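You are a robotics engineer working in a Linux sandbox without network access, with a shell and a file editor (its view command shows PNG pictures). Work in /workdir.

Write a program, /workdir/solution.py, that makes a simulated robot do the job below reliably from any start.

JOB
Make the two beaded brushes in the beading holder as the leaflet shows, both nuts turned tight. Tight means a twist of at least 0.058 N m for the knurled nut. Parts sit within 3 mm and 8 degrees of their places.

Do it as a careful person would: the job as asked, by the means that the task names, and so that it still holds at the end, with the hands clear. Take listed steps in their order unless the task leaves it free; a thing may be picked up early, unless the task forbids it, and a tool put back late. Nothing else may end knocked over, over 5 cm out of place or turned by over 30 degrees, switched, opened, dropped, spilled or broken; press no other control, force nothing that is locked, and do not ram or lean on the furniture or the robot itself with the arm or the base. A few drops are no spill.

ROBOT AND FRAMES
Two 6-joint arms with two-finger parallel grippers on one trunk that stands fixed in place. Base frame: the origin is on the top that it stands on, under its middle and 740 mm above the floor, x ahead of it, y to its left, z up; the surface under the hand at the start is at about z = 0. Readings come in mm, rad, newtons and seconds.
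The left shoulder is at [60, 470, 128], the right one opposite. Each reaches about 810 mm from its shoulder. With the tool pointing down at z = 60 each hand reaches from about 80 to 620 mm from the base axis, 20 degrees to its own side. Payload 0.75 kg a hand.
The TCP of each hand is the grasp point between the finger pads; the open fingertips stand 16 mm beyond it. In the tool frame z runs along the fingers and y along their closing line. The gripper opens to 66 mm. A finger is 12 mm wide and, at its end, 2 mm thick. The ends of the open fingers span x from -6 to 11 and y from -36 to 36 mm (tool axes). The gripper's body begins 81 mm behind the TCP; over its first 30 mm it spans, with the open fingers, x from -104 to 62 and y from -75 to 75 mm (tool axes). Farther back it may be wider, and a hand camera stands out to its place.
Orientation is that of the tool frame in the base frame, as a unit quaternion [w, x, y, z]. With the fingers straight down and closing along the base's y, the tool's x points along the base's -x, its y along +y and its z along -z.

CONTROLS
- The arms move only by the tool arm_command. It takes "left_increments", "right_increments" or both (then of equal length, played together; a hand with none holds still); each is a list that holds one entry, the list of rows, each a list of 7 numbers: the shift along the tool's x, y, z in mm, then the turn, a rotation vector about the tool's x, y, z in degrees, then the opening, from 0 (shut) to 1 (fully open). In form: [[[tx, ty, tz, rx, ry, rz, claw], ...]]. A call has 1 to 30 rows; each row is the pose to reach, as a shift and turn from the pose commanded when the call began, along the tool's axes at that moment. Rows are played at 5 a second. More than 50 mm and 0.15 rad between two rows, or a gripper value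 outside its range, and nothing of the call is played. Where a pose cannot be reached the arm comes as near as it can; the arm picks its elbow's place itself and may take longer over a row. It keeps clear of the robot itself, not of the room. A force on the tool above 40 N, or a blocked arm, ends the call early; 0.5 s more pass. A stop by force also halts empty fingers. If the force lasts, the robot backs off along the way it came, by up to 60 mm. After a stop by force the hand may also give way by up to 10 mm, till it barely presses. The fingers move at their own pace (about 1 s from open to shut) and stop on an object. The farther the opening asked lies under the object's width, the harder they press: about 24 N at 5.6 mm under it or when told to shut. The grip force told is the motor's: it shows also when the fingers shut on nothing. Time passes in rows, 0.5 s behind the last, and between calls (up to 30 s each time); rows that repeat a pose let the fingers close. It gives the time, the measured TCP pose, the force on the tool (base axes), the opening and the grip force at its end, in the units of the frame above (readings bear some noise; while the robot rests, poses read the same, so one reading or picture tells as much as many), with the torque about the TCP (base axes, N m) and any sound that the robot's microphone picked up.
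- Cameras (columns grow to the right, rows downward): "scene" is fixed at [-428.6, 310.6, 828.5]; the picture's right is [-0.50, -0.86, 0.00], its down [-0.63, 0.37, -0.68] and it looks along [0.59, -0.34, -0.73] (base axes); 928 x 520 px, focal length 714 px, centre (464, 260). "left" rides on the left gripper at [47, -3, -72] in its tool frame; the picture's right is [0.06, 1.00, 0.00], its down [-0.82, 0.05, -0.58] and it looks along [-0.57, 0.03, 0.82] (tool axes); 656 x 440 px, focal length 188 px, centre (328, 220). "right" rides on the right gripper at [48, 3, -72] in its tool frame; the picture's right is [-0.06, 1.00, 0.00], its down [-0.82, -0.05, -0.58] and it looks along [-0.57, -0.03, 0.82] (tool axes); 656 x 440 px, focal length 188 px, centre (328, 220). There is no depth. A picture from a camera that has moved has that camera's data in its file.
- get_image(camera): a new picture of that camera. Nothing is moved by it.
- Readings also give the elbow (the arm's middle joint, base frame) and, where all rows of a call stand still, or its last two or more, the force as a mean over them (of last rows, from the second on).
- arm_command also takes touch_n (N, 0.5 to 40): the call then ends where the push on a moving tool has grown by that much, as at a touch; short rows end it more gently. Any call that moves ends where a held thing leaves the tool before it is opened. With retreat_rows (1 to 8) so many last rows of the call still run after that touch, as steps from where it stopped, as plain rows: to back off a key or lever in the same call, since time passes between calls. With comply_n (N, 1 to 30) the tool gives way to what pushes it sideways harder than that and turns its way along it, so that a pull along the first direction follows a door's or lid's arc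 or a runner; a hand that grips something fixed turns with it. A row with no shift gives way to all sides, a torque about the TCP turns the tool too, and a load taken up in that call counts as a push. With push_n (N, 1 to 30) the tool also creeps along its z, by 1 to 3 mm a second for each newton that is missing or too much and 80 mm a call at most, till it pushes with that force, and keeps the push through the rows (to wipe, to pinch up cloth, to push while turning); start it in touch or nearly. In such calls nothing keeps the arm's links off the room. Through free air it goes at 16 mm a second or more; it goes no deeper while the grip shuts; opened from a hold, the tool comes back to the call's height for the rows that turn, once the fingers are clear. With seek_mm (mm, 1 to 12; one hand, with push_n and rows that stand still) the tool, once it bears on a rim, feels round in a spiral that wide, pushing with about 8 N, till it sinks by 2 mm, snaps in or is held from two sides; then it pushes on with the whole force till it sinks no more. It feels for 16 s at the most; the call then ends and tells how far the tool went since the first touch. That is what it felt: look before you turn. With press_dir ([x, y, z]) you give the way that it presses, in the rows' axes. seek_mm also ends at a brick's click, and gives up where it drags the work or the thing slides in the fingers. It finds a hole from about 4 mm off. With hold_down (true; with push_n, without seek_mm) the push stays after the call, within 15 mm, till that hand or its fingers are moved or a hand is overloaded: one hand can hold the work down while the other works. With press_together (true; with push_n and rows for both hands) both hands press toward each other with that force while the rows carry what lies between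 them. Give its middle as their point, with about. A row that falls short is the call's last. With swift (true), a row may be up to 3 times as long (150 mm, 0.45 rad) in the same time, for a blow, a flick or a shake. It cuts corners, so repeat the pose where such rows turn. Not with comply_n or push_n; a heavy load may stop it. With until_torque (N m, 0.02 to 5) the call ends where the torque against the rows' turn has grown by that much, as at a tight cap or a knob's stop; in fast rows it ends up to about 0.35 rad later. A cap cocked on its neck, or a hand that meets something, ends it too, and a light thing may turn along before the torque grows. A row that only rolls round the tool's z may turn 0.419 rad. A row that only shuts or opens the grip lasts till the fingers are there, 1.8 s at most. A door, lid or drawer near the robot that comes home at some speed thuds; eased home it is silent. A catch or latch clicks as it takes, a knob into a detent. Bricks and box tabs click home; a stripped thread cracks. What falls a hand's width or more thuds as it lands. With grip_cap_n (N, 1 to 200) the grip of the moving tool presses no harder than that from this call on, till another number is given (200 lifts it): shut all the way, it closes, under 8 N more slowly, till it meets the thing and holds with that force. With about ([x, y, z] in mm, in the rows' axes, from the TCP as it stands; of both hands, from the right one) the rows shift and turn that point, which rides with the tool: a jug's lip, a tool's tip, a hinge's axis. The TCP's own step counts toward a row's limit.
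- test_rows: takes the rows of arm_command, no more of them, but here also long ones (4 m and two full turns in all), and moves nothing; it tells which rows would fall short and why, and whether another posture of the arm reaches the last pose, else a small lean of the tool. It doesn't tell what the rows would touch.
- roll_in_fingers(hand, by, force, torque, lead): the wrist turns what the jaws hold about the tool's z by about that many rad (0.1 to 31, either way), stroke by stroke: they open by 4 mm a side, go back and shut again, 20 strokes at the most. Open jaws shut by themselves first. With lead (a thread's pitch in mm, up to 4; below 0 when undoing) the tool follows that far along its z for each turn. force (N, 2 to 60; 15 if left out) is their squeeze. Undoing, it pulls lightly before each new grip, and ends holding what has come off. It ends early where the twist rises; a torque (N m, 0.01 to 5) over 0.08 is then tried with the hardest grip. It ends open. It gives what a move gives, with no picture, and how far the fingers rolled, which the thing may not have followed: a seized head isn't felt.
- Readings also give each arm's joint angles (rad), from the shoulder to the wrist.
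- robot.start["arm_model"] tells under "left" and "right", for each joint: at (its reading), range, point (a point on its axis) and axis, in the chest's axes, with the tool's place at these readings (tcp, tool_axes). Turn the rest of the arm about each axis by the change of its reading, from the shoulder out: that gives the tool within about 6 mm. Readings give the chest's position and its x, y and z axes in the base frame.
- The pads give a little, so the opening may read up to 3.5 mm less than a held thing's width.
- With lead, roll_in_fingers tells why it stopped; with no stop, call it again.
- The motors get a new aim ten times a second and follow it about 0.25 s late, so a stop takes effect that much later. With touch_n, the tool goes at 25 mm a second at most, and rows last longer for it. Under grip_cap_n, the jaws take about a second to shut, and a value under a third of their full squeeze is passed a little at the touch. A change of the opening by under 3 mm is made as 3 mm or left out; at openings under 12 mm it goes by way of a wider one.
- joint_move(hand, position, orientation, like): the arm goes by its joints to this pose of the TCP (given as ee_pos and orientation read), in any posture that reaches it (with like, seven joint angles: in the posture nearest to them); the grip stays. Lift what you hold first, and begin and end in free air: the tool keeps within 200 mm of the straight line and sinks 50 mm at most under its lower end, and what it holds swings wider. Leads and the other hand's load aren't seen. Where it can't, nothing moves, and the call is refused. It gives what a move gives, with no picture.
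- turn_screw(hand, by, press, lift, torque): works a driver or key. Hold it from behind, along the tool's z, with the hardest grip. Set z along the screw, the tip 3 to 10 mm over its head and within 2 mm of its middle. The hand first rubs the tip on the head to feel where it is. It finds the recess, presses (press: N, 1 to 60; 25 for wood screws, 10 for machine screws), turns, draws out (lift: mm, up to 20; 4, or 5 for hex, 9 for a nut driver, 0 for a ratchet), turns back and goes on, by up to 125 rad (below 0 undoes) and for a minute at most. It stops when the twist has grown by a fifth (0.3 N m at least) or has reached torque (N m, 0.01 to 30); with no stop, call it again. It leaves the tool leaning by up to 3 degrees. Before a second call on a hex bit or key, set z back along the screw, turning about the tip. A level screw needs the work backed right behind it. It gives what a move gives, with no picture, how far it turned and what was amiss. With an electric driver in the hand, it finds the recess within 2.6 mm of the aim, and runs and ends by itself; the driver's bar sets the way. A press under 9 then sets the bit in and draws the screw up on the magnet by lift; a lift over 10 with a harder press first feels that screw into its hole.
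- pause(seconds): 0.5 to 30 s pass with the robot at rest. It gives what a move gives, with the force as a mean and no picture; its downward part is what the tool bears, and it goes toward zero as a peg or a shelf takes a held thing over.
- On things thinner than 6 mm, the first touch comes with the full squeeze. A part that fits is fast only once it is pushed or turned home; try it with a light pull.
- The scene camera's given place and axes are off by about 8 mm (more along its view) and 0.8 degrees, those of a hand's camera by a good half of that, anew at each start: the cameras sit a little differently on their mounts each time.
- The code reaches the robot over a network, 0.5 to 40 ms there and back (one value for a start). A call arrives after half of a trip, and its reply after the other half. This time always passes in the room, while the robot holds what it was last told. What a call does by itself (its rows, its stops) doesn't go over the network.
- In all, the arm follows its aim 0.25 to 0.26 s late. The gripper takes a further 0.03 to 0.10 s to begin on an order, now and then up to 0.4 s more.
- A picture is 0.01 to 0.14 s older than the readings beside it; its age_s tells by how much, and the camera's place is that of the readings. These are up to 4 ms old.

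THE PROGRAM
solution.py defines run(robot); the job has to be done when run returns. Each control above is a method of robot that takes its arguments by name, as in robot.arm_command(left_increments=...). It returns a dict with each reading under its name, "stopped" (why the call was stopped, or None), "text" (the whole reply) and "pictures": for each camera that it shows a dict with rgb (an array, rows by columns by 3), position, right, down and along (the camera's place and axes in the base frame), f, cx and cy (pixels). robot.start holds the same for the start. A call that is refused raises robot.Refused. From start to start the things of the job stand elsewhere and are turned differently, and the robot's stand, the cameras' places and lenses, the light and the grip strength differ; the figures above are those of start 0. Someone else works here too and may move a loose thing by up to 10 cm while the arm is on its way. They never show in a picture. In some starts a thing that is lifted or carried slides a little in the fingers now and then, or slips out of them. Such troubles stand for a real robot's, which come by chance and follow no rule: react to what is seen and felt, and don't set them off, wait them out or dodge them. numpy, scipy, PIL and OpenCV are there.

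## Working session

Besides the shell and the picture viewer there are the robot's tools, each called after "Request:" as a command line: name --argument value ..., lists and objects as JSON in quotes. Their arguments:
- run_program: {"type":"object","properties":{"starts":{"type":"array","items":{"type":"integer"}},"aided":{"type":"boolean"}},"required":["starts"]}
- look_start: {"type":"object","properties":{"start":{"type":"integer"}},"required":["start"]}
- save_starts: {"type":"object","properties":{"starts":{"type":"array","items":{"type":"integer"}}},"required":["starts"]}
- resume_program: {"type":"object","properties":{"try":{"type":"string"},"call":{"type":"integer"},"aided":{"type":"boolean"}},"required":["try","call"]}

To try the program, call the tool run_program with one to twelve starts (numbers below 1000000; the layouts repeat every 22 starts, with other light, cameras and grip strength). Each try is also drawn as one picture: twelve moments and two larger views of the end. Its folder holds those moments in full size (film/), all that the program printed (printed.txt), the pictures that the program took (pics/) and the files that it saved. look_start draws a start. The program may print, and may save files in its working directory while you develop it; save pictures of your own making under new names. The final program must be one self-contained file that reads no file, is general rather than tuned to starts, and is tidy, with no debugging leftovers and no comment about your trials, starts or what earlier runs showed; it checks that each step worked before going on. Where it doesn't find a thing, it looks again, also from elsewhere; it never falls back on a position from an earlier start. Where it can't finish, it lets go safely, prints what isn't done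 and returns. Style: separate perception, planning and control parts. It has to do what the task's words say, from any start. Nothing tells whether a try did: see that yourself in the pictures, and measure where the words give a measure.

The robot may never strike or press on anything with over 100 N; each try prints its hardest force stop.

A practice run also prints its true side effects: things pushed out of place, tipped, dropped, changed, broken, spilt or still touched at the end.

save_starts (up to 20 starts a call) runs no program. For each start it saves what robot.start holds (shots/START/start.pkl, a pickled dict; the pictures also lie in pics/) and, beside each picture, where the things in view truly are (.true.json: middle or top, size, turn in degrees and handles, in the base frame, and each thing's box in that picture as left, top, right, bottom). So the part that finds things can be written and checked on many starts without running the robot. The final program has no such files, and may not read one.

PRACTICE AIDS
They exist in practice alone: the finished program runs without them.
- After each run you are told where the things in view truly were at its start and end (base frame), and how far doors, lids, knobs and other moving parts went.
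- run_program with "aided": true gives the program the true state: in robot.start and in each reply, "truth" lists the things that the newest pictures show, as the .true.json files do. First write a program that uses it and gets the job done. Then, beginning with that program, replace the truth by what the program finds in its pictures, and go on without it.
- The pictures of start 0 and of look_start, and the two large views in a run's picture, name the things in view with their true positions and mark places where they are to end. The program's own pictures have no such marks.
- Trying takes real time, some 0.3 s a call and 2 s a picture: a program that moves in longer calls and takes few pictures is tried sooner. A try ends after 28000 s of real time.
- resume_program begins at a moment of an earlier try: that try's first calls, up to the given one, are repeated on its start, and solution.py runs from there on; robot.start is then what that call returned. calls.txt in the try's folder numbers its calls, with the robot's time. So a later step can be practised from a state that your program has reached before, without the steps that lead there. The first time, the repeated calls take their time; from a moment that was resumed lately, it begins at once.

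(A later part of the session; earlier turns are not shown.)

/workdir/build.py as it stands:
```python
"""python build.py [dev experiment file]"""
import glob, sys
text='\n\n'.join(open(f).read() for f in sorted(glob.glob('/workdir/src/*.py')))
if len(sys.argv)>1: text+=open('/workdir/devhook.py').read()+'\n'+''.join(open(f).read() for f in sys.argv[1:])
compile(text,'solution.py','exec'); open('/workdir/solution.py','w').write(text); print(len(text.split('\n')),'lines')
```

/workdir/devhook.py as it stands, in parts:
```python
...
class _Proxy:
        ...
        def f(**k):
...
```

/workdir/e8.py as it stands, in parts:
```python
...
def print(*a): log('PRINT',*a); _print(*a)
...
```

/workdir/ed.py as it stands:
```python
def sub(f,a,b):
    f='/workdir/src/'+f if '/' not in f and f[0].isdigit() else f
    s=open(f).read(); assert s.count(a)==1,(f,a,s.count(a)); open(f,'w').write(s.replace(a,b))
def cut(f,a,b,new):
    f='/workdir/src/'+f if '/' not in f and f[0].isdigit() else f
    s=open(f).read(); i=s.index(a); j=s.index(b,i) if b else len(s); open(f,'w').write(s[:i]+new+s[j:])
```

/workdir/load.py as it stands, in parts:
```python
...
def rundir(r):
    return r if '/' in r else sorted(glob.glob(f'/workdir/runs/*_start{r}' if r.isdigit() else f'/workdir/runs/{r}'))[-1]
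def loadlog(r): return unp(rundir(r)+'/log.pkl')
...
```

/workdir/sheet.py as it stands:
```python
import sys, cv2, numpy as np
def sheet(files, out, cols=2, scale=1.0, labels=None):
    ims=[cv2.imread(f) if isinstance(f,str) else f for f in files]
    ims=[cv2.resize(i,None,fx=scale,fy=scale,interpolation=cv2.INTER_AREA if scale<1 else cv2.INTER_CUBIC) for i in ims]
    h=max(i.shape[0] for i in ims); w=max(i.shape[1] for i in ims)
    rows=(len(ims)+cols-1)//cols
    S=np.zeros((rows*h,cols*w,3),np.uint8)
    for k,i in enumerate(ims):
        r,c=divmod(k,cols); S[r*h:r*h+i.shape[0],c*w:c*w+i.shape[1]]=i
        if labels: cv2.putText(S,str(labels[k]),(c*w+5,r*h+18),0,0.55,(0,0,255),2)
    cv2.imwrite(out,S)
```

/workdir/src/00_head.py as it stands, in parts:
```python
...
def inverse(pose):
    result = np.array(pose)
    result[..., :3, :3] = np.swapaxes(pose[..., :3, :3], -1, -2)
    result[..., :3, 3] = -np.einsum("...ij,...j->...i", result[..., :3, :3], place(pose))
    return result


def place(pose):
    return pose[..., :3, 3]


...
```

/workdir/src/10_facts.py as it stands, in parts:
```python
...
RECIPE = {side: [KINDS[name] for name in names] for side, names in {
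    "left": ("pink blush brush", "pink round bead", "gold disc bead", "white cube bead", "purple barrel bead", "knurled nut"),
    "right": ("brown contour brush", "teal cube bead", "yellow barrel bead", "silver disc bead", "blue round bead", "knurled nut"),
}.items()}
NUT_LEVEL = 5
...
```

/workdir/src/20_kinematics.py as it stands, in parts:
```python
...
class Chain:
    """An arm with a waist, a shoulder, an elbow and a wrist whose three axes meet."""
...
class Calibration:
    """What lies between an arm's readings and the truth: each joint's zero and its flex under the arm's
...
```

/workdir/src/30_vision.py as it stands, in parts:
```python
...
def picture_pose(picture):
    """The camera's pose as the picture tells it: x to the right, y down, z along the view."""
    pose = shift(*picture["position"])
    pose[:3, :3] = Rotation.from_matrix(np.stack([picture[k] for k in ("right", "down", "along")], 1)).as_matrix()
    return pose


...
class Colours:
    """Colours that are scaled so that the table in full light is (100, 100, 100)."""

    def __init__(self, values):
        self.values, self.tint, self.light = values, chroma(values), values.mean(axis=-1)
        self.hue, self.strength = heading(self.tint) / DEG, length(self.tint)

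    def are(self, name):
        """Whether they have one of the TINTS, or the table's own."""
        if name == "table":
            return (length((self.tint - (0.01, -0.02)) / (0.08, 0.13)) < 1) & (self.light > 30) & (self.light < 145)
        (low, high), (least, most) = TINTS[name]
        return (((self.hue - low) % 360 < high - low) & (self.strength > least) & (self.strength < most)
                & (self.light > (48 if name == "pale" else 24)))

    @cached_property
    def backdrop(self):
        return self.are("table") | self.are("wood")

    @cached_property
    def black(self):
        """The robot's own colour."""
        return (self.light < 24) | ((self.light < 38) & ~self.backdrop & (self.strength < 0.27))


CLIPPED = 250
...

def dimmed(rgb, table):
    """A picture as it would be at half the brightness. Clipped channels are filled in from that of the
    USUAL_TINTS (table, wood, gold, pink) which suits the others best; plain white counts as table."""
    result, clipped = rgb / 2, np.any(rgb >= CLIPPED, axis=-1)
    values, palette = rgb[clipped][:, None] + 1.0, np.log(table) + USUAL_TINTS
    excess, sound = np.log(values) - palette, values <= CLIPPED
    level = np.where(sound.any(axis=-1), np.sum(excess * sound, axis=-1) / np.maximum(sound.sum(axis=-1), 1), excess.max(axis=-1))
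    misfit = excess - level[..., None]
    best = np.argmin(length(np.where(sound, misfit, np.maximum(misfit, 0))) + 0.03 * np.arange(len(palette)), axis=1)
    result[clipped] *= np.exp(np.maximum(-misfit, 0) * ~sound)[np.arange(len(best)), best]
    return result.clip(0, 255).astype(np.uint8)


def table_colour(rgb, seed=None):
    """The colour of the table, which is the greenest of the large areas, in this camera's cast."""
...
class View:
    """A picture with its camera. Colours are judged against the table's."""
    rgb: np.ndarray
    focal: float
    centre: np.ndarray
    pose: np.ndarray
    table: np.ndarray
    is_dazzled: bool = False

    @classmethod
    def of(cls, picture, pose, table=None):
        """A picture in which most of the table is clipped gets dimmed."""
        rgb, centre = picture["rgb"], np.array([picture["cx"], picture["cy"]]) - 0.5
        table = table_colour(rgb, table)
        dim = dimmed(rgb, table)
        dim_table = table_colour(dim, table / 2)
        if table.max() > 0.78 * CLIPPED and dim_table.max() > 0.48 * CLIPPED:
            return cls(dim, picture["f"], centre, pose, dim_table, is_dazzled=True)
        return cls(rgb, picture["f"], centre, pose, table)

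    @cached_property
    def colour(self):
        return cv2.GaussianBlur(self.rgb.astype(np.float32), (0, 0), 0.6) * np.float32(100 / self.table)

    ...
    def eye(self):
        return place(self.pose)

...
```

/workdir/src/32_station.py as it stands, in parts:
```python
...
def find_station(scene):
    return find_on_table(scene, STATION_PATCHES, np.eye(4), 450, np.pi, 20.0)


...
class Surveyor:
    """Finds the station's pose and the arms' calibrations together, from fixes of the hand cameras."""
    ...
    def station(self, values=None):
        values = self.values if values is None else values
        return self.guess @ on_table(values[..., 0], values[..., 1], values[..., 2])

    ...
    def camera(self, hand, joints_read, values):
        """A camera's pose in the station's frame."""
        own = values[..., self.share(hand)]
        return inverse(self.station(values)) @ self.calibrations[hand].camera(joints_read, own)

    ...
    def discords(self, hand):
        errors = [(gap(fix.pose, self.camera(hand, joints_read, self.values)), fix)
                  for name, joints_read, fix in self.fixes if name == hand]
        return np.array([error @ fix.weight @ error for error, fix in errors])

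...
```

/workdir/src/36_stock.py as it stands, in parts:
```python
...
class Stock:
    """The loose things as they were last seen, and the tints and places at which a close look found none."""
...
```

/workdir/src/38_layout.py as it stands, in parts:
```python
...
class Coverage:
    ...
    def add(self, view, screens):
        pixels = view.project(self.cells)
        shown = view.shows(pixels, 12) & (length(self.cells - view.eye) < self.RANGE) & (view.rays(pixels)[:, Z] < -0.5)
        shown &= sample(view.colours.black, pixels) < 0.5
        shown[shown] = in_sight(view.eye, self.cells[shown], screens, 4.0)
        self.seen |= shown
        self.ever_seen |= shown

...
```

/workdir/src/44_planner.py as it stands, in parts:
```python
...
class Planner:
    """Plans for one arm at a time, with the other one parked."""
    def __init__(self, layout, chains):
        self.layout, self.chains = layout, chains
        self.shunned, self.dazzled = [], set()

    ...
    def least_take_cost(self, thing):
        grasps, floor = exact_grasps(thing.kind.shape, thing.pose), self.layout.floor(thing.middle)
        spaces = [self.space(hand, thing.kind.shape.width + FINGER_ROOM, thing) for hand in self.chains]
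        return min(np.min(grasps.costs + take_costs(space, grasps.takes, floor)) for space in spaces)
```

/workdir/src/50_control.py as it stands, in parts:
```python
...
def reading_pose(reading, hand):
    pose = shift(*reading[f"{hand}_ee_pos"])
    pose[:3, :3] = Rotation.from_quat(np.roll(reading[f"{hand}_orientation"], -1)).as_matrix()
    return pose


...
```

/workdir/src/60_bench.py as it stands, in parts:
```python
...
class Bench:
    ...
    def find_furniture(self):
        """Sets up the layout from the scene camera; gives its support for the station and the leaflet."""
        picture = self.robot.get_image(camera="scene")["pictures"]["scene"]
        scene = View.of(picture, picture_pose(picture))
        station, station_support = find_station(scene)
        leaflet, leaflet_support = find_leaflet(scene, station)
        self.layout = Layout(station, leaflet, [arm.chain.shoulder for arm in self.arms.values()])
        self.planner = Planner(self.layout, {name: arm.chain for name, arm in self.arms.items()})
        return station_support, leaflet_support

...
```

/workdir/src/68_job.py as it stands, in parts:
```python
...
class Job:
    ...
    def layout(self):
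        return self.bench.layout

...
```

```bash
cd /workdir && cat src/50_control.py; grep -n "dazzl" -i src/*.py; python t73.py 033_start140
```

```text
# ======================================================================================================
# CONTROL
# ======================================================================================================

class Interrupted(Trouble):
    """A move has ended before its goal."""


class Stopped(Interrupted):
    """A move has met something."""


def reading_pose(reading, hand):
    pose = shift(*reading[f"{hand}_ee_pos"])
    pose[:3, :3] = Rotation.from_quat(np.roll(reading[f"{hand}_orientation"], -1)).as_matrix()
    return pose


def timed(chain, postures, speed):
    """Rows along a dense path, at a share of the top speed, with a soft start and a soft end."""
    steps = gap(*(chain.tool(part) for part in (postures[:-1], postures[1:])))
    progress = np.r_[0, np.cumsum(np.maximum(length(steps[:, :3]) / 40, length(steps[:, 3:]) / 0.12) / speed + 1e-9)]
    count = int(np.ceil(progress[-1] + min(1.6, progress[-1])))
    pace = np.minimum(1, 0.35 * np.minimum(np.arange(count), np.arange(count)[::-1]) + 0.3)
    while progress[-1] > pace.sum():
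        pace = np.insert(pace, len(pace) // 2, pace.max())
    marks = np.cumsum(pace) / pace.sum() * progress[-1]
    return np.stack([np.interp(marks, progress, column) for column in postures.T], axis=-1)


class Arm:
    """Moves one arm by its true joint angles. Each joint rests short of its aim, by its sag and by its
    friction against the way it last went; the aim leads by that much, and what is left is learnt."""
    SAG = np.array([0.0, 3.6e-3, 3.0e-3, 0.0, 0.0, 0.0])
    FRICTION = np.array([3.5e-3, 10e-3, 9e-3, 6e-3, 6e-3, 6e-3])
    LOADED_FRICTION = np.array([0.0, 1.3e-3, 1.0e-3, 0.0, 0.0, 0.0])
    STILL = 0.9e-3
    FRICTION_FORCE = 9.0

    def __init__(self, robot, name):
        self.robot, self.name = robot, name
        start = robot.start
        self.nominal = Chain(start["arm_model"][name], start["chest position"][Z])
        given_seat = inverse(reading_pose(start, name)) @ picture_pose(start["pictures"][name])
        self.calibration = Calibration(self.nominal, given_seat)
        self.chain = self.calibration.chain
        self.table_colour = None
        self.learnt = np.zeros((3, 6))
        self.way = np.zeros(6, int)
        self.take_reading(start)
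        self.opening, self.load = self.width, NO_LOAD
        self.aim, self.aim_is_known = self.read, False

    def take_reading(self, reply):
        """The joint angles are refined by the TCP's place, which is told more finely."""
        self.reply = {key: value for key, value in reply.items() if key != "pictures"}
        joints = np.array(reply[f"{self.name}_joint angles"])[JOINTS]
        position, jacobian = slopes(lambda q: place(self.nominal.tool(q)), joints)
        self.read = joints + np.linalg.pinv(jacobian) @ (reply[f"{self.name}_ee_pos"] - position)
        self.width = reply[f"{self.name}_grip_width"]

    @property
    def joints(self):
        return self.read + self.calibration.error(self.read)

    @property
    def tool(self):
        return self.chain.tool(self.joints)

    def call(self, control, **arguments):
        try:
            reply = getattr(self.robot, control)(**arguments)
        except self.robot.Refused as refusal:
            raise Interrupted(f"{control} was refused") from refusal
        self.take_reading(reply)
        return reply

    def look(self):
        picture = self.robot.get_image(camera=self.name)["pictures"][self.name]
        view = View.of(picture, self.calibration.camera(self.read), self.table_colour)
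        self.table_colour = view.table
        return view

    def lead(self, joints, way):
        weight = self.chain.weight(joints)
        friction = self.FRICTION + self.LOADED_FRICTION * np.abs(weight)
        return -self.SAG * weight + way * friction + self.learnt[way, np.arange(6)]

    def lose_aim(self):
        self.aim, self.aim_is_known = self.read, False
        self.way = np.zeros(6, int)

    def restore_aim(self):
        """In free air: commands a pose outright, so that increments count from a known one again."""
        if not self.aim_is_known:
            aim = self.read + self.lead(self.read, self.way)
            pose = self.nominal.tool(aim)
            with suppress(Interrupted):
                self.call("joint_move", hand=self.name, position=place(pose).tolist(),
                          orientation=np.roll(Rotation.from_matrix(pose[:3, :3]).as_quat(), 1).tolist(),
                          like=np.insert(aim, 2, 0.0).tolist())
                self.aim, self.aim_is_known = aim, True

    def increments(self, aims, base):
        steps = gap(self.chain.tool(base), self.chain.tool(aims))
        for before, step in zip(steps, steps[1:]):
            other_way = step[3:] - 2 * np.pi * unit(step[3:])
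            step[3:] = min((step[3:], other_way), key=lambda spin: length(spin - before[3:]))
        claw = np.full(len(steps), np.clip(self.opening / FULL_OPENING, 0, 1))
        return {f"{self.name}_increments": [np.c_[steps[:, :3], steps[:, 3:] / DEG, claw].tolist()]}

    def send(self, aims, **options):
        """Plays rows of aims, each call of them within half a turn of its start."""
        aims = self.within_row_limits(aims)
        for part in np.array_split(aims, (len(aims) - 1) // 24 + 1):
            self.play(part, **options)

    def play(self, aims, **options):
        reply = self.call("arm_command", **self.increments(aims, self.aim), **options)
        self.aim = aims[-1]
        if reply["stopped"] or "out of reach" in reply["text"]:
            self.lose_aim()
            raise Stopped(reply["stopped"]) if reply["stopped"] else Interrupted("out of reach")

    def within_row_limits(self, aims):
        rows = [self.aim]
        for aim in aims:
            step = gap(*self.chain.tool(np.array([rows[-1], aim])))
            count = int(max(length(step[:3]) / 47, length(step[3:]) / 0.14)) + 1
            rows.extend(np.linspace(rows[-1], aim, count + 1)[1:])
        return np.array(rows[1:])

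    def ways(self, rows):
        """For each row of joint angles, the way that each joint has last gone since now."""
        ways, anchor, way = [], self.read.copy(), np.zeros(6, int)
        for row in rows:
            moves = np.abs(row - anchor) > self.STILL
            way = np.where(moves, np.sign(row - anchor), way).astype(int)
            anchor = np.where(moves, row, anchor)
            ways.append(way)
        return np.array(ways)

    def follow(self, postures, learn=True, **options):
        """Plays one row for each posture. Leave learn off where the tool may touch something."""
        wanted = self.calibration.as_read(postures)
        ways = self.ways(wanted)
        self.send(wanted + self.lead(wanted, ways), **options)
        self.way = ways[-1]
        if learn and self.aim_is_known and not self.bears:
            left = np.clip(wanted[-1] - self.read, -0.012, 0.012) * np.abs(self.way)
            self.learnt[self.way, np.arange(6)] += left * (0.8 if len(postures) < 3 else 0.3)
            self.learnt[0] = self.learnt[1:].mean(axis=0)

    def travel(self, path, speed=1.0):
        self.restore_aim()
        legs = [timed(self.chain, between(a, b, 4.0), speed) for a, b in zip(path, path[1:])]
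        self.follow(np.vstack(legs))

    def glide(self, goal, speed=0.4, learn=True, **options):
        """Takes the tool straight to a pose."""
        postures = straight(self.chain, self.tool, goal)
        if np.isnan(postures).any() or np.abs(np.diff(postures, axis=0)).max() > 0.5:
            raise Interrupted("out of reach")
        self.follow(timed(self.chain, postures, speed), learn, **options)

    def miss(self, goal):
        """How far the fingertips are from where a pose puts them, in base axes."""
        return (carry(goal, [FINGERTIP]) - carry(self.tool, [FINGERTIP]))[0]

    @property
    def bears(self):
        """Whether something under the tool pushes harder than the joints' friction could feign."""
        return self.reply[f"{self.name}_wrist_force"][Z] > self.FRICTION_FORCE

    def ease_off(self):
        """Takes the push off a tool that bears on something."""
        self.follow(self.chain.solve(shift(z=0.8) @ self.tool)[None], learn=False)

    def settle(self, goal, across=0.6, upright=1.5, tries=5):
        """Corrects the tool until it is at a pose or bears on something; tells whether it got there."""
        for attempt in range(tries + 1):
            miss = self.miss(goal)
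            if self.bears and miss[Z] < -0.3:
                self.ease_off()
                return False
            if max(length(miss[:2]) / across, abs(miss[Z]) / upright) <= 1 + 0.2 * max(attempt - 1, 0):
                return True
            if attempt < tries:
                self.follow(self.chain.solve(goal)[None])
        return False

    def grip(self, opening, **options):
        """Sets the opening and waits for the fingers; gives the width that they come to."""
        self.opening = opening
        self.send(self.aim[None], **options)
        return self.width

    @property
    def wrist(self):
        """The last joint's angle, counted clockwise as seen along the fingers."""
        return self.chain.mirror * self.read[5]

    def roll(self, angle, per_row=0.4, **options):
        """Turns the last joint alone, clockwise as seen along the fingers."""
        spin = np.zeros(6)
        spin[5] = self.chain.mirror * angle
        aims = np.linspace(self.aim, self.aim + spin, int(abs(angle) / per_row) + 2)[1:]
        self.way = np.where(spin == 0, self.way, np.sign(spin)).astype(int)
        self.play(aims, **options)

    def twist(self):
        """The torque that the tool meets against a clockwise turn, with the wrist's friction in it."""
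        return -np.dot(self.reply[f"{self.name}_moment"], axis_of(self.tool, Z))

    def refuses(self, postures):
        """Whether the robot itself would fall short on a way through these postures."""
        wanted = self.calibration.as_read(postures)
        aims = wanted + self.lead(wanted, self.ways(wanted))
        return "fall short" in str(self.robot.test_rows(**self.increments(aims, self.aim)))
src/30_vision.py:83:    is_dazzled: bool = False
src/30_vision.py:93:            return cls(dim, picture["f"], centre, pose, dim_table, is_dazzled=True)
src/44_planner.py:10:# working with a hand whose camera is dazzled.
src/44_planner.py:11:EASY, RELAY, SHUNNED, DAZZLED = 30.0, 25.0, 30.0, 25.0
src/44_planner.py:33:        self.shunned, self.dazzled = [], set()
src/44_planner.py:54:        costs += 6 * DAZZLED * (hand in self.dazzled)
src/44_planner.py:70:                          replace(grasps, costs=grasps.costs + DAZZLED * (hand in self.dazzled)), target)
src/60_bench.py:82:        self.planner.dazzled = {arm.name for arm, _, view in shots if view.is_dazzled}
src/64_handling.py:46:        """The thing's pose as the last look before the grasp shows it. Where a dazzled camera shows
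src/64_handling.py:50:        if match is None and view.is_dazzled:
6 False 153 [0.]
8 False 152 [1. 1.]
10 False 154 [1. 1. 1.]
12 False 139 [5. 3. 1. 1.]
14 False 141 [7. 3. 2. 1. 2.]
16 False 141 [5. 4. 3. 1. 3. 2.]
18 False 145 [5. 8. 4. 2. 3. 1. 9.]
20 False 165 [8. 8. 5. 3. 2. 1. 9. 4.]
22 False 155 [10.  7.  5.  2.  3.  2. 10.  4.  4.]
24 False 158 [9. 7. 6. 3. 3. 0. 8. 5. 5. 4.]
27 True 236 [0.]
29 True 227 [ 3. 11.]
31 False 159 [ 6. 14.  8.]
33 True 231 [ 6. 14.  8.]
35 True 237 [ 6. 14.  8.]
37 False 159 [ 6. 14.  8.]
39 False 186 [ 6. 14.  8.]
41 True 202 [14. 25. 11.  8.]
43 True 228 [15.  2.  4.  3.  1.  6.]
45 True 214 [14.  4.  4.  3.  1.  6.  2.]
dir/runs/033_start140 6 [167. -53.] (10, [9, 7, 6, 3, 3, 0, 8, 5, 5, 4]) (10, [14, 4, 4, 3, 1, 6, 2])
[-5.62  5.39 -4.26]
```

```bash
cd /workdir && cat > t74.py <<'E'
from load import *
rows=[]
for d in sorted(glob.glob('shots/*')):
    for c in('left','right','scene'):
        rgb=cv2.imread(d+f'/pics/000_{c}.png')[:,:,::-1]
        rows.append((np.mean(rgb.max(-1)>=CLIPPED),np.mean(rgb[...,1]>=CLIPPED),d,c))
for r in sorted(rows)[::-1][:16]: print('%.2f %.2f %s %s'%r)
for r in sorted(glob.glob('runs/03[23]_*')):
    for c in('left','right'):
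        fs=sorted(glob.glob(r+f'/pics/*_{c}.png'),key=lambda f:int(f.split('/')[-1].split('_')[0]))
        a=np.array([np.mean(cv2.imread(f)[::4,::4,1]>=CLIPPED) for f in fs[:60]])
        if a.max()>0.12: print(r,c,len(a),np.percentile(a,(0,10,50,90,100)),a[:11])
E
python t74.py
```

```text
0.46 0.34 shots/265 right
0.29 0.23 shots/281 scene
0.14 0.09 shots/266 right
0.12 0.12 shots/266 left
0.11 0.00 shots/224 scene
0.09 0.09 shots/260 left
0.07 0.06 shots/281 left
0.07 0.02 shots/11 left
0.06 0.04 shots/222 left
0.05 0.04 shots/222 scene
0.05 0.00 shots/277 left
0.04 0.03 shots/259 left
0.04 0.04 shots/259 right
0.03 0.02 shots/265 left
0.03 0.03 shots/271 left
0.03 0.00 shots/45 left
runs/032_start122 left 45 [0.   0.   0.01 0.07 0.21] [0.18 0.03 0.12 0.01 0.02 0.01 0.02 0.   0.04 0.05 0.03]
runs/033_start140 right 21 [0.39 0.41 0.5  0.55 0.58] [0.49 0.52 0.39 0.57 0.51 0.51 0.47 0.41 0.5  0.5  0.42]
```

```bash
cd /workdir && cat > p5.py <<'E'
from ed import *
sub('30_vision.py','''def dimmed(rgb, table):''','''def is_dazzled(picture):
    """Whether a picture of the table is so bright that much of the table is clipped."""
    return np.mean(picture["rgb"].max(axis=-1) >= CLIPPED) > 0.33


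def dimmed(rgb, table):''')
cut('30_vision.py','''    is_dazzled: bool = False
''','''    @cached_property
    def colour(self)''','''
    @classmethod
    def of(cls, picture, pose, dazzled, table=None):
        rgb = dimmed(picture["rgb"], table_colour(picture["rgb"], table)) if dazzled else picture["rgb"]
        return cls(rgb, picture["f"], np.array([picture["cx"], picture["cy"]]) - 0.5, pose, table_colour(rgb, table))

''')
sub('50_control.py','''        self.table_colour = None
''','''        self.is_dazzled, self.table_colour = is_dazzled(start["pictures"][name]), None
''')
sub('50_control.py','self.calibration.camera(self.read), self.table_colour)','self.calibration.camera(self.read), self.is_dazzled, self.table_colour)')
sub('60_bench.py','View.of(picture, picture_pose(picture))','View.of(picture, picture_pose(picture), is_dazzled(picture))')
sub('60_bench.py','''        self.planner.dazzled = {arm.name for arm, _, view in shots if view.is_dazzled}
''','')
sub('60_bench.py','''        self.planner = Planner(self.layout, {name: arm.chain for name, arm in self.arms.items()})
''','''        self.planner = Planner(self.layout, {name: arm.chain for name, arm in self.arms.items()},
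                               {name for name, arm in self.arms.items() if arm.is_dazzled})
''')
sub('64_handling.py','view.is_dazzled','self.arm.is_dazzled')
E
python p5.py; cat src/44_planner.py; cat e8.py devhook.py
```

```text
# ======================================================================================================
# PLANNING: where to look from, and which move to make
# ======================================================================================================

SIGHT_ORIGIN, SIGHT_LINE = np.array([47.0, 0.0, -72.0]), np.array([-0.163, 0.0, 0.987])
SIGHT_TURNS = grid(np.arange(0, 360, 20), np.arange(-40, 41, 10)) * DEG
YAWS = turn(Z, np.arange(0, 360, 15) * DEG)

# Costs: of a transfer that is still easy, of going by way of the table, of a take that has failed, and of
# working with a hand whose camera is dazzled.
EASY, RELAY, SHUNNED, DAZZLED = 30.0, 25.0, 30.0, 25.0


def ready_turns(shape):
    """The turns in which a thing lies ready to be brought to its seat."""
    return YAWS @ BRUSH_LYING if shape is BRUSH else YAWS


def table_target(shape, turns, spot):
    return Target(shape.resting(turns, spot[X], spot[Y], 0.0), 0.0, HOVER)


def parking(chain):
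    """The posture in which an arm waits, out of the other's way."""
    return chain.solve(tool_down(chain.shoulder * (1, 1, 0) + (220, -20 * np.sign(chain.shoulder[Y]), 230), 0.0))


class Planner:
    """Plans for one arm at a time, with the other one parked."""

    def __init__(self, layout, chains):
        self.layout, self.chains = layout, chains
        self.shunned, self.dazzled = [], set()

    def space(self, hand, opening, *but):
        other = next(chain for name, chain in self.chains.items() if name != hand)
        return Space(self.chains[hand], self.layout.solids(*but) + arm_solids(other, parking(other)), opening)

    def viewpoints(self, hand, opening, spot, distance, wanted_slant, earlier):
        """Postures that show a spot clear of the fingers, with costs; earlier eyes are to be avoided."""
        ranges = distance * np.array([1.0, 1.25, 1.6])[:, None]
        tools = (tool_down(spot, *SIGHT_TURNS.T)[:, None] @ shift(*-(SIGHT_ORIGIN + SIGHT_LINE * ranges).T)).reshape(-1, 4, 4)
        postures = self.chains[hand].solve(tools)
        eyes = carry(tools, [SIGHT_ORIGIN])[:, 0]
        usable = self.chains[hand].ease(postures) > 0.05
        screens = [solid for solid in self.layout.screens() if solid.name != "stack" or distances([solid], spot)[0] > 4.5]
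        usable[usable] = in_sight(eyes[usable], spot, screens, 4.0)
        postures, eyes = postures[usable], eyes[usable]
        if not usable.any():
            return postures, np.zeros(0)
        room, lines = self.space(hand, opening).clearance(postures), unit(eyes - spot)
        costs = (np.abs(slant(lines) - wanted_slant) / DEG + 70 * (length(eyes - spot) / distance - 1)
                 + 1.5 * np.maximum(32 - room, 0) + 25 * ~in_sight(eyes, spot + 14 * lines, screens, 12.0))
        costs += 6 * DAZZLED * (hand in self.dazzled)
        for eye in earlier:
            costs += 1.2 * np.maximum(60 - np.arccos(np.clip(lines @ unit(eye - spot), -1, 1)) / DEG, 0)
        return postures[room > 14], costs[room > 14]

    def transfer(self, thing, grasps, target):
        """The cheapest transfer by either arm, or None."""
        width, floor = thing.kind.shape.width, self.layout.floor(thing.middle)
        for take in self.shunned:
            apart = gap(take, grasps.takes)
            is_alike = length(apart[..., 3:]) < 20 * DEG
            is_parallel = axis_of(grasps.takes, Z) @ axis_of(take, Z) > np.cos(13 * DEG)
            grasps = replace(grasps, costs=grasps.costs + SHUNNED * (length(apart[..., :3]) < 20) * (1.0 * is_alike + is_parallel))
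        return cheapest(
            plan_transfer(hand, self.space(hand, width + FINGER_ROOM, thing),
                          self.space(hand, width + RELEASE_ROOM, thing, target.side), thing.pose, floor,
                          replace(grasps, costs=grasps.costs + DAZZLED * (hand in self.dazzled)), target)
            for hand in self.chains)

    def direct(self, thing, side, level):
        """The transfer that brings a thing to its seat, or None."""
        shape = thing.kind.shape
        if shape is BRUSH:
            floor, descent = HOLDER_TOP + COLLAR_TOP, HEAD_LENGTH + 20
        elif is_upright(thing.kind, thing.pose):
            floor, descent = HOLDER_TOP + stack_height(side, level), ROD_TIP - stack_height(side, level) + 20
        else:
            return None
        target = Target(self.layout.seat(side, level) @ spins(shape), floor, descent, side)
        return self.transfer(thing, exact_grasps(shape, thing.pose, shape is NUT), target)

    def staging_spots(self, thing, near, cells, count=7):
        """Places among these cells on the bare table that have room all round, best first."""
        cells = cells[(cells[:, Z] < 10) & in_work_area(self.layout.station, cells, 100)] * (1, 1, 0)
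        low, high = (distances(self.layout.solids(thing), cells + z * UP).min(axis=1) for z in (10, 110))
        needed = 85 if thing.kind.shape is BRUSH else 40
        costs = (0.12 * length(cells - near) + 0.05 * length(cells - thing.middle)
                 + 0.6 * np.maximum(needed + 25 - low, 0) + 0.5 * np.maximum(115 - high, 0))
        costs[low < needed] = np.inf
        spots = []
        while len(spots) < count and np.isfinite(costs.min()):
            spots.append(cells[np.argmin(costs)])
            costs[length(cells - spots[-1]) < 65] = np.inf
        return spots

    def stagings(self, thing, spot):
        """Transfers to a spot on the table, the most useful first: one that makes the thing ready for its
        seat, one that lays down a nut that stands on its head, and one that leaves a part as it is."""
        shape, grasps = thing.kind.shape, exact_grasps(thing.kind.shape, thing.pose)
        yield self.transfer(thing, grasps, table_target(shape, ready_turns(shape), spot))
        if shape is NUT and thing.pose[Z, Z] < -0.9:
            yield self.transfer(thing, grasps, table_target(shape, np.concatenate([YAWS @ turn(Y, k * np.pi / 2) for k in (1, -1)]), spot))
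        if shape is not BRUSH:
            target = Target(shift(*spot[:2], shape.reach_down(thing.pose)) @ YAWS, 0.0, HOVER)
            yield (self.transfer(thing, rough_grasps(shape, thing.pose), target)
                   or self.transfer(thing, rough_grasps(shape, thing.pose, is_wedged=True), target))

    def relay(self, thing, side, level, cells):
        """The transfer to a place on the table from which a thing goes on best, or None. Its cost includes
        that of going on."""
        best = None
        for number, spot in enumerate(self.staging_spots(thing, place(self.layout.seat(side, level)), cells)):
            for transfer in filter(None, self.stagings(thing, spot)):
                if best is None or transfer.cost + RELAY < best.cost:
                    best = cheapest([best, self.with_way_on(thing, transfer, side, level)])
                if transfer.cost < 1.5 * EASY:
                    break
            if best and best.cost < RELAY + EASY * (1 + number / 2):
                break
        return best

    def with_way_on(self, thing, transfer, side, level):
        """A transfer to the table, narrowed to the pose from which the thing goes on best."""
        shape = thing.kind.shape
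        puts, costs = transfer.target.puts(self.space(transfer.hand, shape.width + RELEASE_ROOM, thing), transfer.held)
        others = Planner(replace(self.layout, stock=Stock([each for each in self.layout.stock.things if each is not thing])), self.chains)
        if is_upright(thing.kind, transfer.put @ transfer.held):
            onward = others.onward_cost(replace(thing, pose=transfer.put @ transfer.held), side, level)
            return replace(transfer, cost=transfer.cost + RELAY + onward)
        options = [replace(transfer, put=put, target=replace(transfer.target, poses=pose[None]), cost=(
            transfer.cost + cost - costs.min() + RELAY + others.onward_cost(replace(thing, pose=pose), side, level)))
            for put, pose, cost in list(zip(puts, transfer.target.poses, costs))[::2] if cost < costs.min() + 10]
        return cheapest(options)

    def onward_cost(self, thing, side, level):
        """What it would cost to bring a thing to its seat, or first to stand it up."""
        shape = thing.kind.shape
        if shape is BRUSH or is_upright(thing.kind, thing.pose):
            extra, transfer = 0.0, self.direct(thing, side, level)
        else:
            extra, transfer = RELAY, self.transfer(thing, exact_grasps(shape, thing.pose), table_target(shape, YAWS, thing.middle))
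        return extra + (transfer.cost if transfer else 5 * EASY)

    def next_move(self, thing, side, level, cells):
        """The best next move of a thing on its way to its seat, or None."""
        direct = self.direct(thing, side, level)
        return direct if direct and direct.cost < RELAY + EASY else cheapest([direct, self.relay(thing, side, level, cells)])

    def refuge(self, hand, kind, held, tool, cells):
        """A target on the table for a thing that is held and can't go on, in whatever way it may lie."""
        shape = kind.shape
        thing, space = Thing(kind, tool @ held, 0.0, 0.0), self.space(hand, shape.width + RELEASE_ROOM)
        for turns in (ready_turns(shape), YAWS @ turn(Y, np.pi) @ shift(*-place(held)) @ held):
            for spot in self.staging_spots(thing, thing.middle, cells):
                target = table_target(shape, turns, spot)
                if np.isfinite(target.puts(space, held)[1].min()):
                    return target
        raise Trouble(f"there is no place to put the {kind.name} down")

    def screwing_arm(self, side):
        """The arm that is most at ease upright over a nut, and a pose of its tool round the nut."""
        tools = self.layout.seat(side, NUT_LEVEL) @ spins(NUT) @ inverse(NUT_HOLD)
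        hand = max(self.chains, key=lambda name: self.chains[name].ease(self.chains[name].solve(tools)).max())
        return hand, tools[0]

    def cube_turning(self, side, yaw, goal):
        """The transfer that turns a mounted cube from a yaw as far toward a goal as one arm can, holding it
        from the side under the upper beads; or None. It may be gripped a little askew."""
        level, tilts = CUBE_LEVELS[side], np.array((50, 55, 60, -50, -55, -60)) * DEG
        yaws = np.linspace(yaw, goal, int(abs(goal - yaw) / (3 * DEG)) + 2)
        poses = shift(z=1.5) @ self.layout.seat(side, level) @ turn(Z, yaws)
        holds = (part_hold(CUBE.height / 2, tilts)[:, None] @ spins(CUBE)).reshape(-1, 4, 4)
        tools, floor, transfers = poses[:, None] @ inverse(holds), HOLDER_TOP + stack_height(side, level), []
        for hand, chain in self.chains.items():
            costs = crowding(self.space(hand, SIDE_OPENING, side), tools, floor, np.linspace(0, SIDE_HOVER, 4))
            for first, last in itertools.combinations(range(len(yaws)), 2):
                totals = costs[first:last + 1].max(axis=0) + 25 * first + 20 * (len(yaws) - 1 - last)
                totals[~(np.abs(chain.solve(tools[last]) - chain.solve(tools[first])).max(axis=-1) < 1.5)] = np.inf
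                k = np.argmin(totals)
                if first < 3 and np.isfinite(totals[k]):
                    target = Target(poses[last][None], floor, SIDE_HOVER, side)
                    transfers.append(Transfer(hand, holds[k], tools[first, k], tools[last, k], target, totals[k]))
        return cheapest(transfers)

    def is_hemmed_in(self, thing):
        """Whether a part is harder to take once the brushes stand beaded in the holder, and hard at that."""
        built = Planner(replace(self.layout, levels=dict.fromkeys(RECIPE, NUT_LEVEL + 1)), self.chains)
        later = built.least_take_cost(thing)
        return later > EASY and not later < self.least_take_cost(thing) + 5

    def least_take_cost(self, thing):
        grasps, floor = exact_grasps(thing.kind.shape, thing.pose), self.layout.floor(thing.middle)
        spaces = [self.space(hand, thing.kind.shape.width + FINGER_ROOM, thing) for hand in self.chains]
        return min(np.min(grasps.costs + take_costs(space, grasps.takes, floor)) for space in spaces)
def show(T): return f'{place(T).round(1)} yaw {heading(-axis_of(T,0))/DEG:.0f} slant {180-slant(axis_of(T,2))/DEG:.0f}'
def g6(a,b): return (gap(a,b)*[1,1,1,57.3,57.3,57.3]).round(1)
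def cur():
    for c in _D.calls[::-1]:
        if c[0]=='get_image' : return c[2].get('truth') or []
    return []
def tru(kind,p,far=60):
    c=carry(p,[UP*8.5*(kind.shape is BRUSH)])[0]; T=[t for t in cur() if t['name'] in KINDS and length(c-t['centre'])<far]
    if not T: return 'no truth'
    t=min(T,key=lambda t:length(c-t['centre'])+8*(t['name']!=kind.name))
    return ('' if t['name']==kind.name else 'WRONG '+t['name'])+f" true-est {(t['centre']-c).round(1)} yaw {t['yaw']:.0f}/{heading(axis_of(p,0))/DEG:.0f} tilt {t['tilt']}/{slant(axis_of(p,2))/DEG:.0f}"
def ms(m): return 'None' if m is None else f'{m.kind.name} {place(m.pose).round(1)} o {m.outline:.2f} b {m.bore:.2f} {tru(m.kind,m.pose)}'
def stk(side,names=('brush','cube','nut')):
    p=place(_D.job.layout.seat(side,0))
    return [(t['name'][:5],round(t['centre'][2]),round(wrap(t['yaw'],90))) for t in cur() if t['name'] in KINDS and any(n in t['name'] for n in names) and length((t['centre']-p)[:2])<15]
G=globals()
def _insp(r,f,t):
    note('inspect',thing=t,result=copy(r)); log('inspect',t.kind.name,place(t.pose).round(),'->',r and f'{r.kind.name} {place(r.pose).round(1)} q {r.quality:.2f} {tru(r.kind,r.pose)}')
_wrap(Finder,'inspect',_insp)
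_wrap(Finder,'search',lambda r,f,radius=0: log('search',r,f.focus.round(),f.coverage.seen.mean().round(2)))
_wrap(Finder,'__init__',lambda r,f,*a: log('stock',[(t.kind.name,place(t.pose).round().tolist(),round(float(t.quality),2)) for t in f.stock.things]))
def _again(r,v,k,p,fl): note('again',thing=k,pose=p,floor=fl,match=r); log('again',ms(r),r and g6(p,r.pose))
_wrap(G,'find_again',_again)
def _held(r,v,k,g):
    a=_D.arm; note('held',thing=k,guess=g,pose=r,tool=a.tool); log('held',None if r is None else g6(shift(*place(g)),r@inverse(g)@shift(*place(g))),'w',a.width,'blind:',tru(k,a.tool@g))
_wrap(G,'find_held',_held)
_wrap(Arm,'look',lambda r,a:setattr(_D,'arm',a))
def _has(r,s,v,lv): note('mounted',side=s.side,level=lv,result=r); log('mounted',s.side,lv,r,tru(RECIPE[s.side][lv],s.seat(lv)))
_wrap(Stack,'has',_has)
_wrap(Stack,'offset',lambda r,s,*a: log('offset',r.round(1)))
def _along(r,s,a,b): note('along',side=s.side,station=s.station,result=r); log('along',r,stk(s.side))
_wrap(Stack,'comes_along',_along)
def _cm(r,s,vs): log('cube',len(vs),'skew',r and round(r/DEG,1),stk(s.side))
_wrap(Stack,'cube_skew',_cm)
_wrap(Handling,'__init__',lambda r,h,b,f,t,tr: log('==',t.kind.name,tr.hand,f'cost {tr.cost:.0f}',tr.target.side,'take',show(tr.take),'put',show(tr.put)))
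_wrap(Handling,'sinks',lambda r,h,top,d,l: log('PROBE',h.kind.name,r,h.arm.miss(top).round(1),h.arm.reply[h.arm.name+'_wrist_force'][2]))
_wrap(Planner,'cube_turning',lambda r,p,*a: log('== cube turning',a[0],round(a[1]/DEG),round(a[2]/DEG),r and (r.hand,round(r.cost),show(r.take),show(r.put))))
_wrap(Arm,'grip',lambda r,a,o,**k: log('grip',round(o,1),r) if o<13 else None)
def _roll(r,a,ang,per_row=.4,**k):
    if abs(ang)>.1:
        if per_row!=.4: log('  roll',round(ang,2),'wrist',a.wrist.round(2),'twist',a.twist().round(2))
    else: _D.tw.append(round(float(a.twist()),2))
_D.tw=[]
_wrap(Arm,'roll',_roll)
def _tw(r,s): log('twists',r,round(s.friction,3),_D.tw[-8:],len(_D.tw)); _D.tw=[]
_wrap(Screwing,'fine_stroke',_tw)
_wrap(Job,'prepare',lambda r,j: checkpoint(j,'prep'))
_wrap(Job,'__init__',lambda r,j,rb: setattr(_D,'job',j))
_old_step=Job.do_step
def _step(j,side,level):
    _D.job=j; checkpoint(j,f'{side}{level}'); _old_step(j,side,level)
Job.do_step=_step
def print(*a): log('PRINT',*a); _print(*a)
def dev_main(robot):
    if 'RESUME' not in G: return _real_run(robot)
    job=restore(RESUME); job.build(); job.withdraw(); print(job.report())


# ---------------------------------------------------------------- dev only
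import pickle, time, sys, traceback, io
np.set_printoptions(precision=2, suppress=True, linewidth=190)
_LOG = open('log.txt', 'w'); _print = print
def log(*a):
    _print(f'[{_D.n} {_D.clock:.0f}s]', *a, file=_LOG, flush=True)
class _Dev:
    n = 0; clock = 0; calls = []; notes = []; truth = {}
_D = _Dev()
class _Proxy:
    def __init__(s, r):
        s._r = r; s.start = r.start; s.Refused = r.Refused
        _D.calls.append(('start', None, s._slim(r.start)))
    def _slim(s, o):
        o = dict(o)
        if 'pictures' in o: o['pictures'] = {c: {k: v for k, v in p.items() if k != 'rgb'} for c, p in o['pictures'].items()}
        for t in o.get('truth') or []: _D.truth[t['name']] = t
        return o
    def __getattr__(s, name):
        if name.startswith('_'): raise AttributeError(name)
        def f(**k):
            _D.n += 1
            o = getattr(s._r, name)(**k)
            _D.calls.append((name, k, s._slim(o))); _D.clock = o.get('clock', _D.clock)
            if o.get('stopped'): log('STOPPED', name, o['stopped'])
            if name not in ('get_image', 'test_rows'):
                for l in o['text'].split('\n'):
                    if not l.startswith(('left_', 'right_', 'chest', 'clock', 'left joints allow', 'right joints allow', 'truth', 'stops so far', 'stopped in')) and l.strip(): log('TEXT', name, l[:300])
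            return o
        return f
class _P(pickle.Pickler):
    def persistent_id(s, o):
        if isinstance(o, _Proxy): return ('robot',)
        if isinstance(o, Kind): return ('kind', o.name)
        if isinstance(o, Shape): return ('class', next(k for k in ('ROUND','DISC','BARREL','CUBE','NUT','BRUSH') if globals()[k] is o))
        if isinstance(o, type) and globals().get(o.__name__) is o and o.__module__ == __name__: return ('class', o.__name__)
    def reducer_override(s, o):
        if isinstance(o, View): return View, (o.rgb, o.focal, o.centre, o.pose, o.table)
        return NotImplemented
class _U(pickle.Unpickler):
    def persistent_load(s, p): return _D.proxy if p[0] == 'robot' else KINDS[p[1]] if p[0] == 'kind' else globals()[p[1]]
def dump(o, f):
    with open(f, 'wb') as h: _P(h).dump(o)
def note(kind, **k):
    _D.notes.append(dict(kind=kind, n=_D.n, **k))
def checkpoint(job, name):
    dump((job, _D.n), f'ck_{name}.pkl'); log('CHECKPOINT', name, 'call', _D.n)
def restore(path):
    job, _D.n = _U(open(path, 'rb')).load(); return job
def _wrap(cls, name, after):
    f = cls[name] if isinstance(cls, dict) else getattr(cls, name)
    def g(*a, **k):
        r = f(*a, **k); after(r, *a, **k); return r
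    if isinstance(cls, dict): cls[name] = g
    else: setattr(cls, name, g)
_wrap(Arm, 'look', lambda v, a: note('view', hand=a.name, read=a.read.copy(), pose=v.pose, table=v.table, width=a.width, tool=a.tool))
_wrap(Arm, 'follow', lambda r, a, P, learn=True, **k: note('follow', hand=a.name, read=a.read.copy(), aim=a.aim.copy(), way=a.way.copy(), known=a.aim_is_known, learn=learn, rows=len(P), err=P[-1] - a.joints, miss=a.miss(a.chain.tool(P[-1])), weight=a.chain.weight(a.read)))
_real_run = globals().get('run')
def run(robot):
    _D.proxy = _Proxy(robot); t = time.time()
    import threading, os
    def _dog(): log('WATCHDOG'); traceback.print_stack(sys._current_frames()[_me], file=_LOG); _LOG.flush(); os._exit(3)
    _me = threading.get_ident(); _w = threading.Timer(globals().get('LIMIT', 3300), _dog); _w.daemon = True; _w.start()
    try:
        dev_main(_D.proxy)
    except BaseException:
        traceback.print_exc(file=_LOG); _LOG.flush(); _print(traceback.format_exc()[-200:])
    finally:
        _w.cancel(); dump((_D.calls, _D.notes), 'log.pkl'); _print(f'calls {_D.n} clock {_D.clock:.0f} real {time.time() - t:.0f}')
```

```bash
cd /workdir && cat > p6.py <<'E'
from ed import *
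sub('44_planner.py','''    def __init__(self, layout, chains):
        self.layout, self.chains = layout, chains
        self.shunned, self.dazzled = [], set()
''','''    def __init__(self, layout, chains, dazzled):
        self.layout, self.chains, self.dazzled = layout, chains, dazzled
        self.shunned = []

    def supposing(self, **changes):
        """A planner for a layout that differs from the present one."""
        return Planner(replace(self.layout, **changes), self.chains, self.dazzled)
''')
sub('44_planner.py','Planner(replace(self.layout, stock=Stock([each for each in self.layout.stock.things if each is not thing])), self.chains)','self.supposing(stock=Stock([each for each in self.layout.stock.things if each is not thing]))')
sub('44_planner.py','''        built = Planner(replace(self.layout, levels=dict.fromkeys(RECIPE, NUT_LEVEL + 1)), self.chains)
        later = built.least_take_cost(thing)
''','''        later = self.supposing(levels=dict.fromkeys(RECIPE, NUT_LEVEL + 1)).least_take_cost(thing)
''')
E
python p6.py; grep -n "Planner(" src/*.py
cat > t73.py <<'E'
from load import *
import time
def go(r,order=None,verbose=False):
    calls,notes=loadlog(r); V=[n for n in notes if n['kind']=='view']; start=calls[0][2]
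    files=sorted((f for f in glob.glob(r+'/pics/*.png') if not f.split('/')[-1].startswith('000') and 'scene' not in f),key=lambda f:int(f.split('/')[-1].split('_')[0]))
    cal={}; daz={}
    for h in('left','right'):
        ch=Chain(start['arm_model'][h],start['chest position'][Z]); cal[h]=Calibration(ch,inverse(reading_pose(start,h))@picture_pose(start['pictures'][h]))
        daz[h]=is_dazzled(dict(rgb=cv2.imread(r+f'/pics/000_{h}.png')))
    P=calls[1][2]['pictures']['scene']; P['rgb']=cv2.imread(r+'/pics/001_scene.png')[:,:,::-1].copy()
    st,_=find_station(View.of(P,picture_pose(P),is_dazzled(P))); sv=Surveyor(st,cal); tab={}; t=time.time(); raw=[]
    for n,f in list(zip(V,files))[:20]:
        if n['n']>47: break
        h=n['hand']; rgb=cv2.imread(f)[:,:,::-1].copy(); raw.append(int(table_colour(rgb,tab.get(h))[1])); v=View.of(dict(rgb=rgb,f=187.7,cx=328,cy=220),np.eye(4),daz[h],tab.get(h)); tab[h]=v.table
        sv.add(h,n['read'],v)
        if verbose: print(n['n'],daz[h],raw[-1],v.table,sv.discords(h).round())
    print(r[5:],round(time.time()-t),place(sv.station())[:2].round(),*[(len(sv.shots[h]),sv.discords(h).round().astype(int).tolist()) for h in cal],flush=True)
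    if verbose: print(cal['right'].values[12:15])
if len(sys.argv)>1: go(rundir(sys.argv[1]),verbose=True)
else:
    for r in sorted(glob.glob('runs/03[23]_*')): go(r)
E
python t73.py 033_start140; python build.py e8.py
```

```text
src/44_planner.py:37:        return Planner(replace(self.layout, **changes), self.chains, self.dazzled)
src/60_bench.py:68:        self.planner = Planner(self.layout, {name: arm.chain for name, arm in self.arms.items()},
6 False 153 [145. 153. 125.] [0.]
8 False 152 [145. 152. 124.] [1. 1.]
10 False 154 [147. 154. 127.] [1. 1. 1.]
12 False 139 [133. 139. 113.] [5. 3. 1. 1.]
14 False 141 [134. 141. 115.] [7. 3. 2. 1. 2.]
16 False 141 [134. 141. 114.] [5. 4. 3. 1. 3. 2.]
18 False 145 [138. 145. 117.] [5. 8. 4. 2. 3. 1. 9.]
20 False 165 [158. 165. 136.] [8. 8. 5. 3. 2. 1. 9. 4.]
22 False 155 [147. 155. 127.] [10.  7.  5.  2.  3.  2. 10.  4.  4.]
24 False 158 [150. 158. 129.] [9. 7. 6. 3. 3. 0. 8. 5. 5. 4.]
27 True 236 [144. 158. 127.] [0.]
29 True 227 [145. 159. 127.] [ 3. 11.]
31 True 159 [145. 159. 127.] [ 3. 11.]
33 True 231 [145. 159. 127.] [2. 2. 1.]
35 True 237 [146. 159. 127.] [1. 4. 2. 1.]
37 True 159 [146. 159. 127.] [1. 6. 5. 1. 3.]
39 True 186 [149. 164. 127.] [4. 7. 4. 3. 2. 3.]
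41 True 204 [146. 157. 127.] [5. 8. 3. 2. 3. 4. 4.]
43 True 228 [145. 159. 127.] [5. 6. 4. 2. 3. 4. 4. 4.]
45 True 214 [146. 159. 127.] [6. 6. 4. 2. 3. 4. 6. 2. 7.]
dir/runs/033_start140 4 [167. -53.] (10, [9, 7, 6, 3, 3, 0, 8, 5, 5, 4]) (10, [6, 6, 4, 2, 3, 4, 6, 2, 7])
[-5.98  6.53 -4.25]
3153 lines
```

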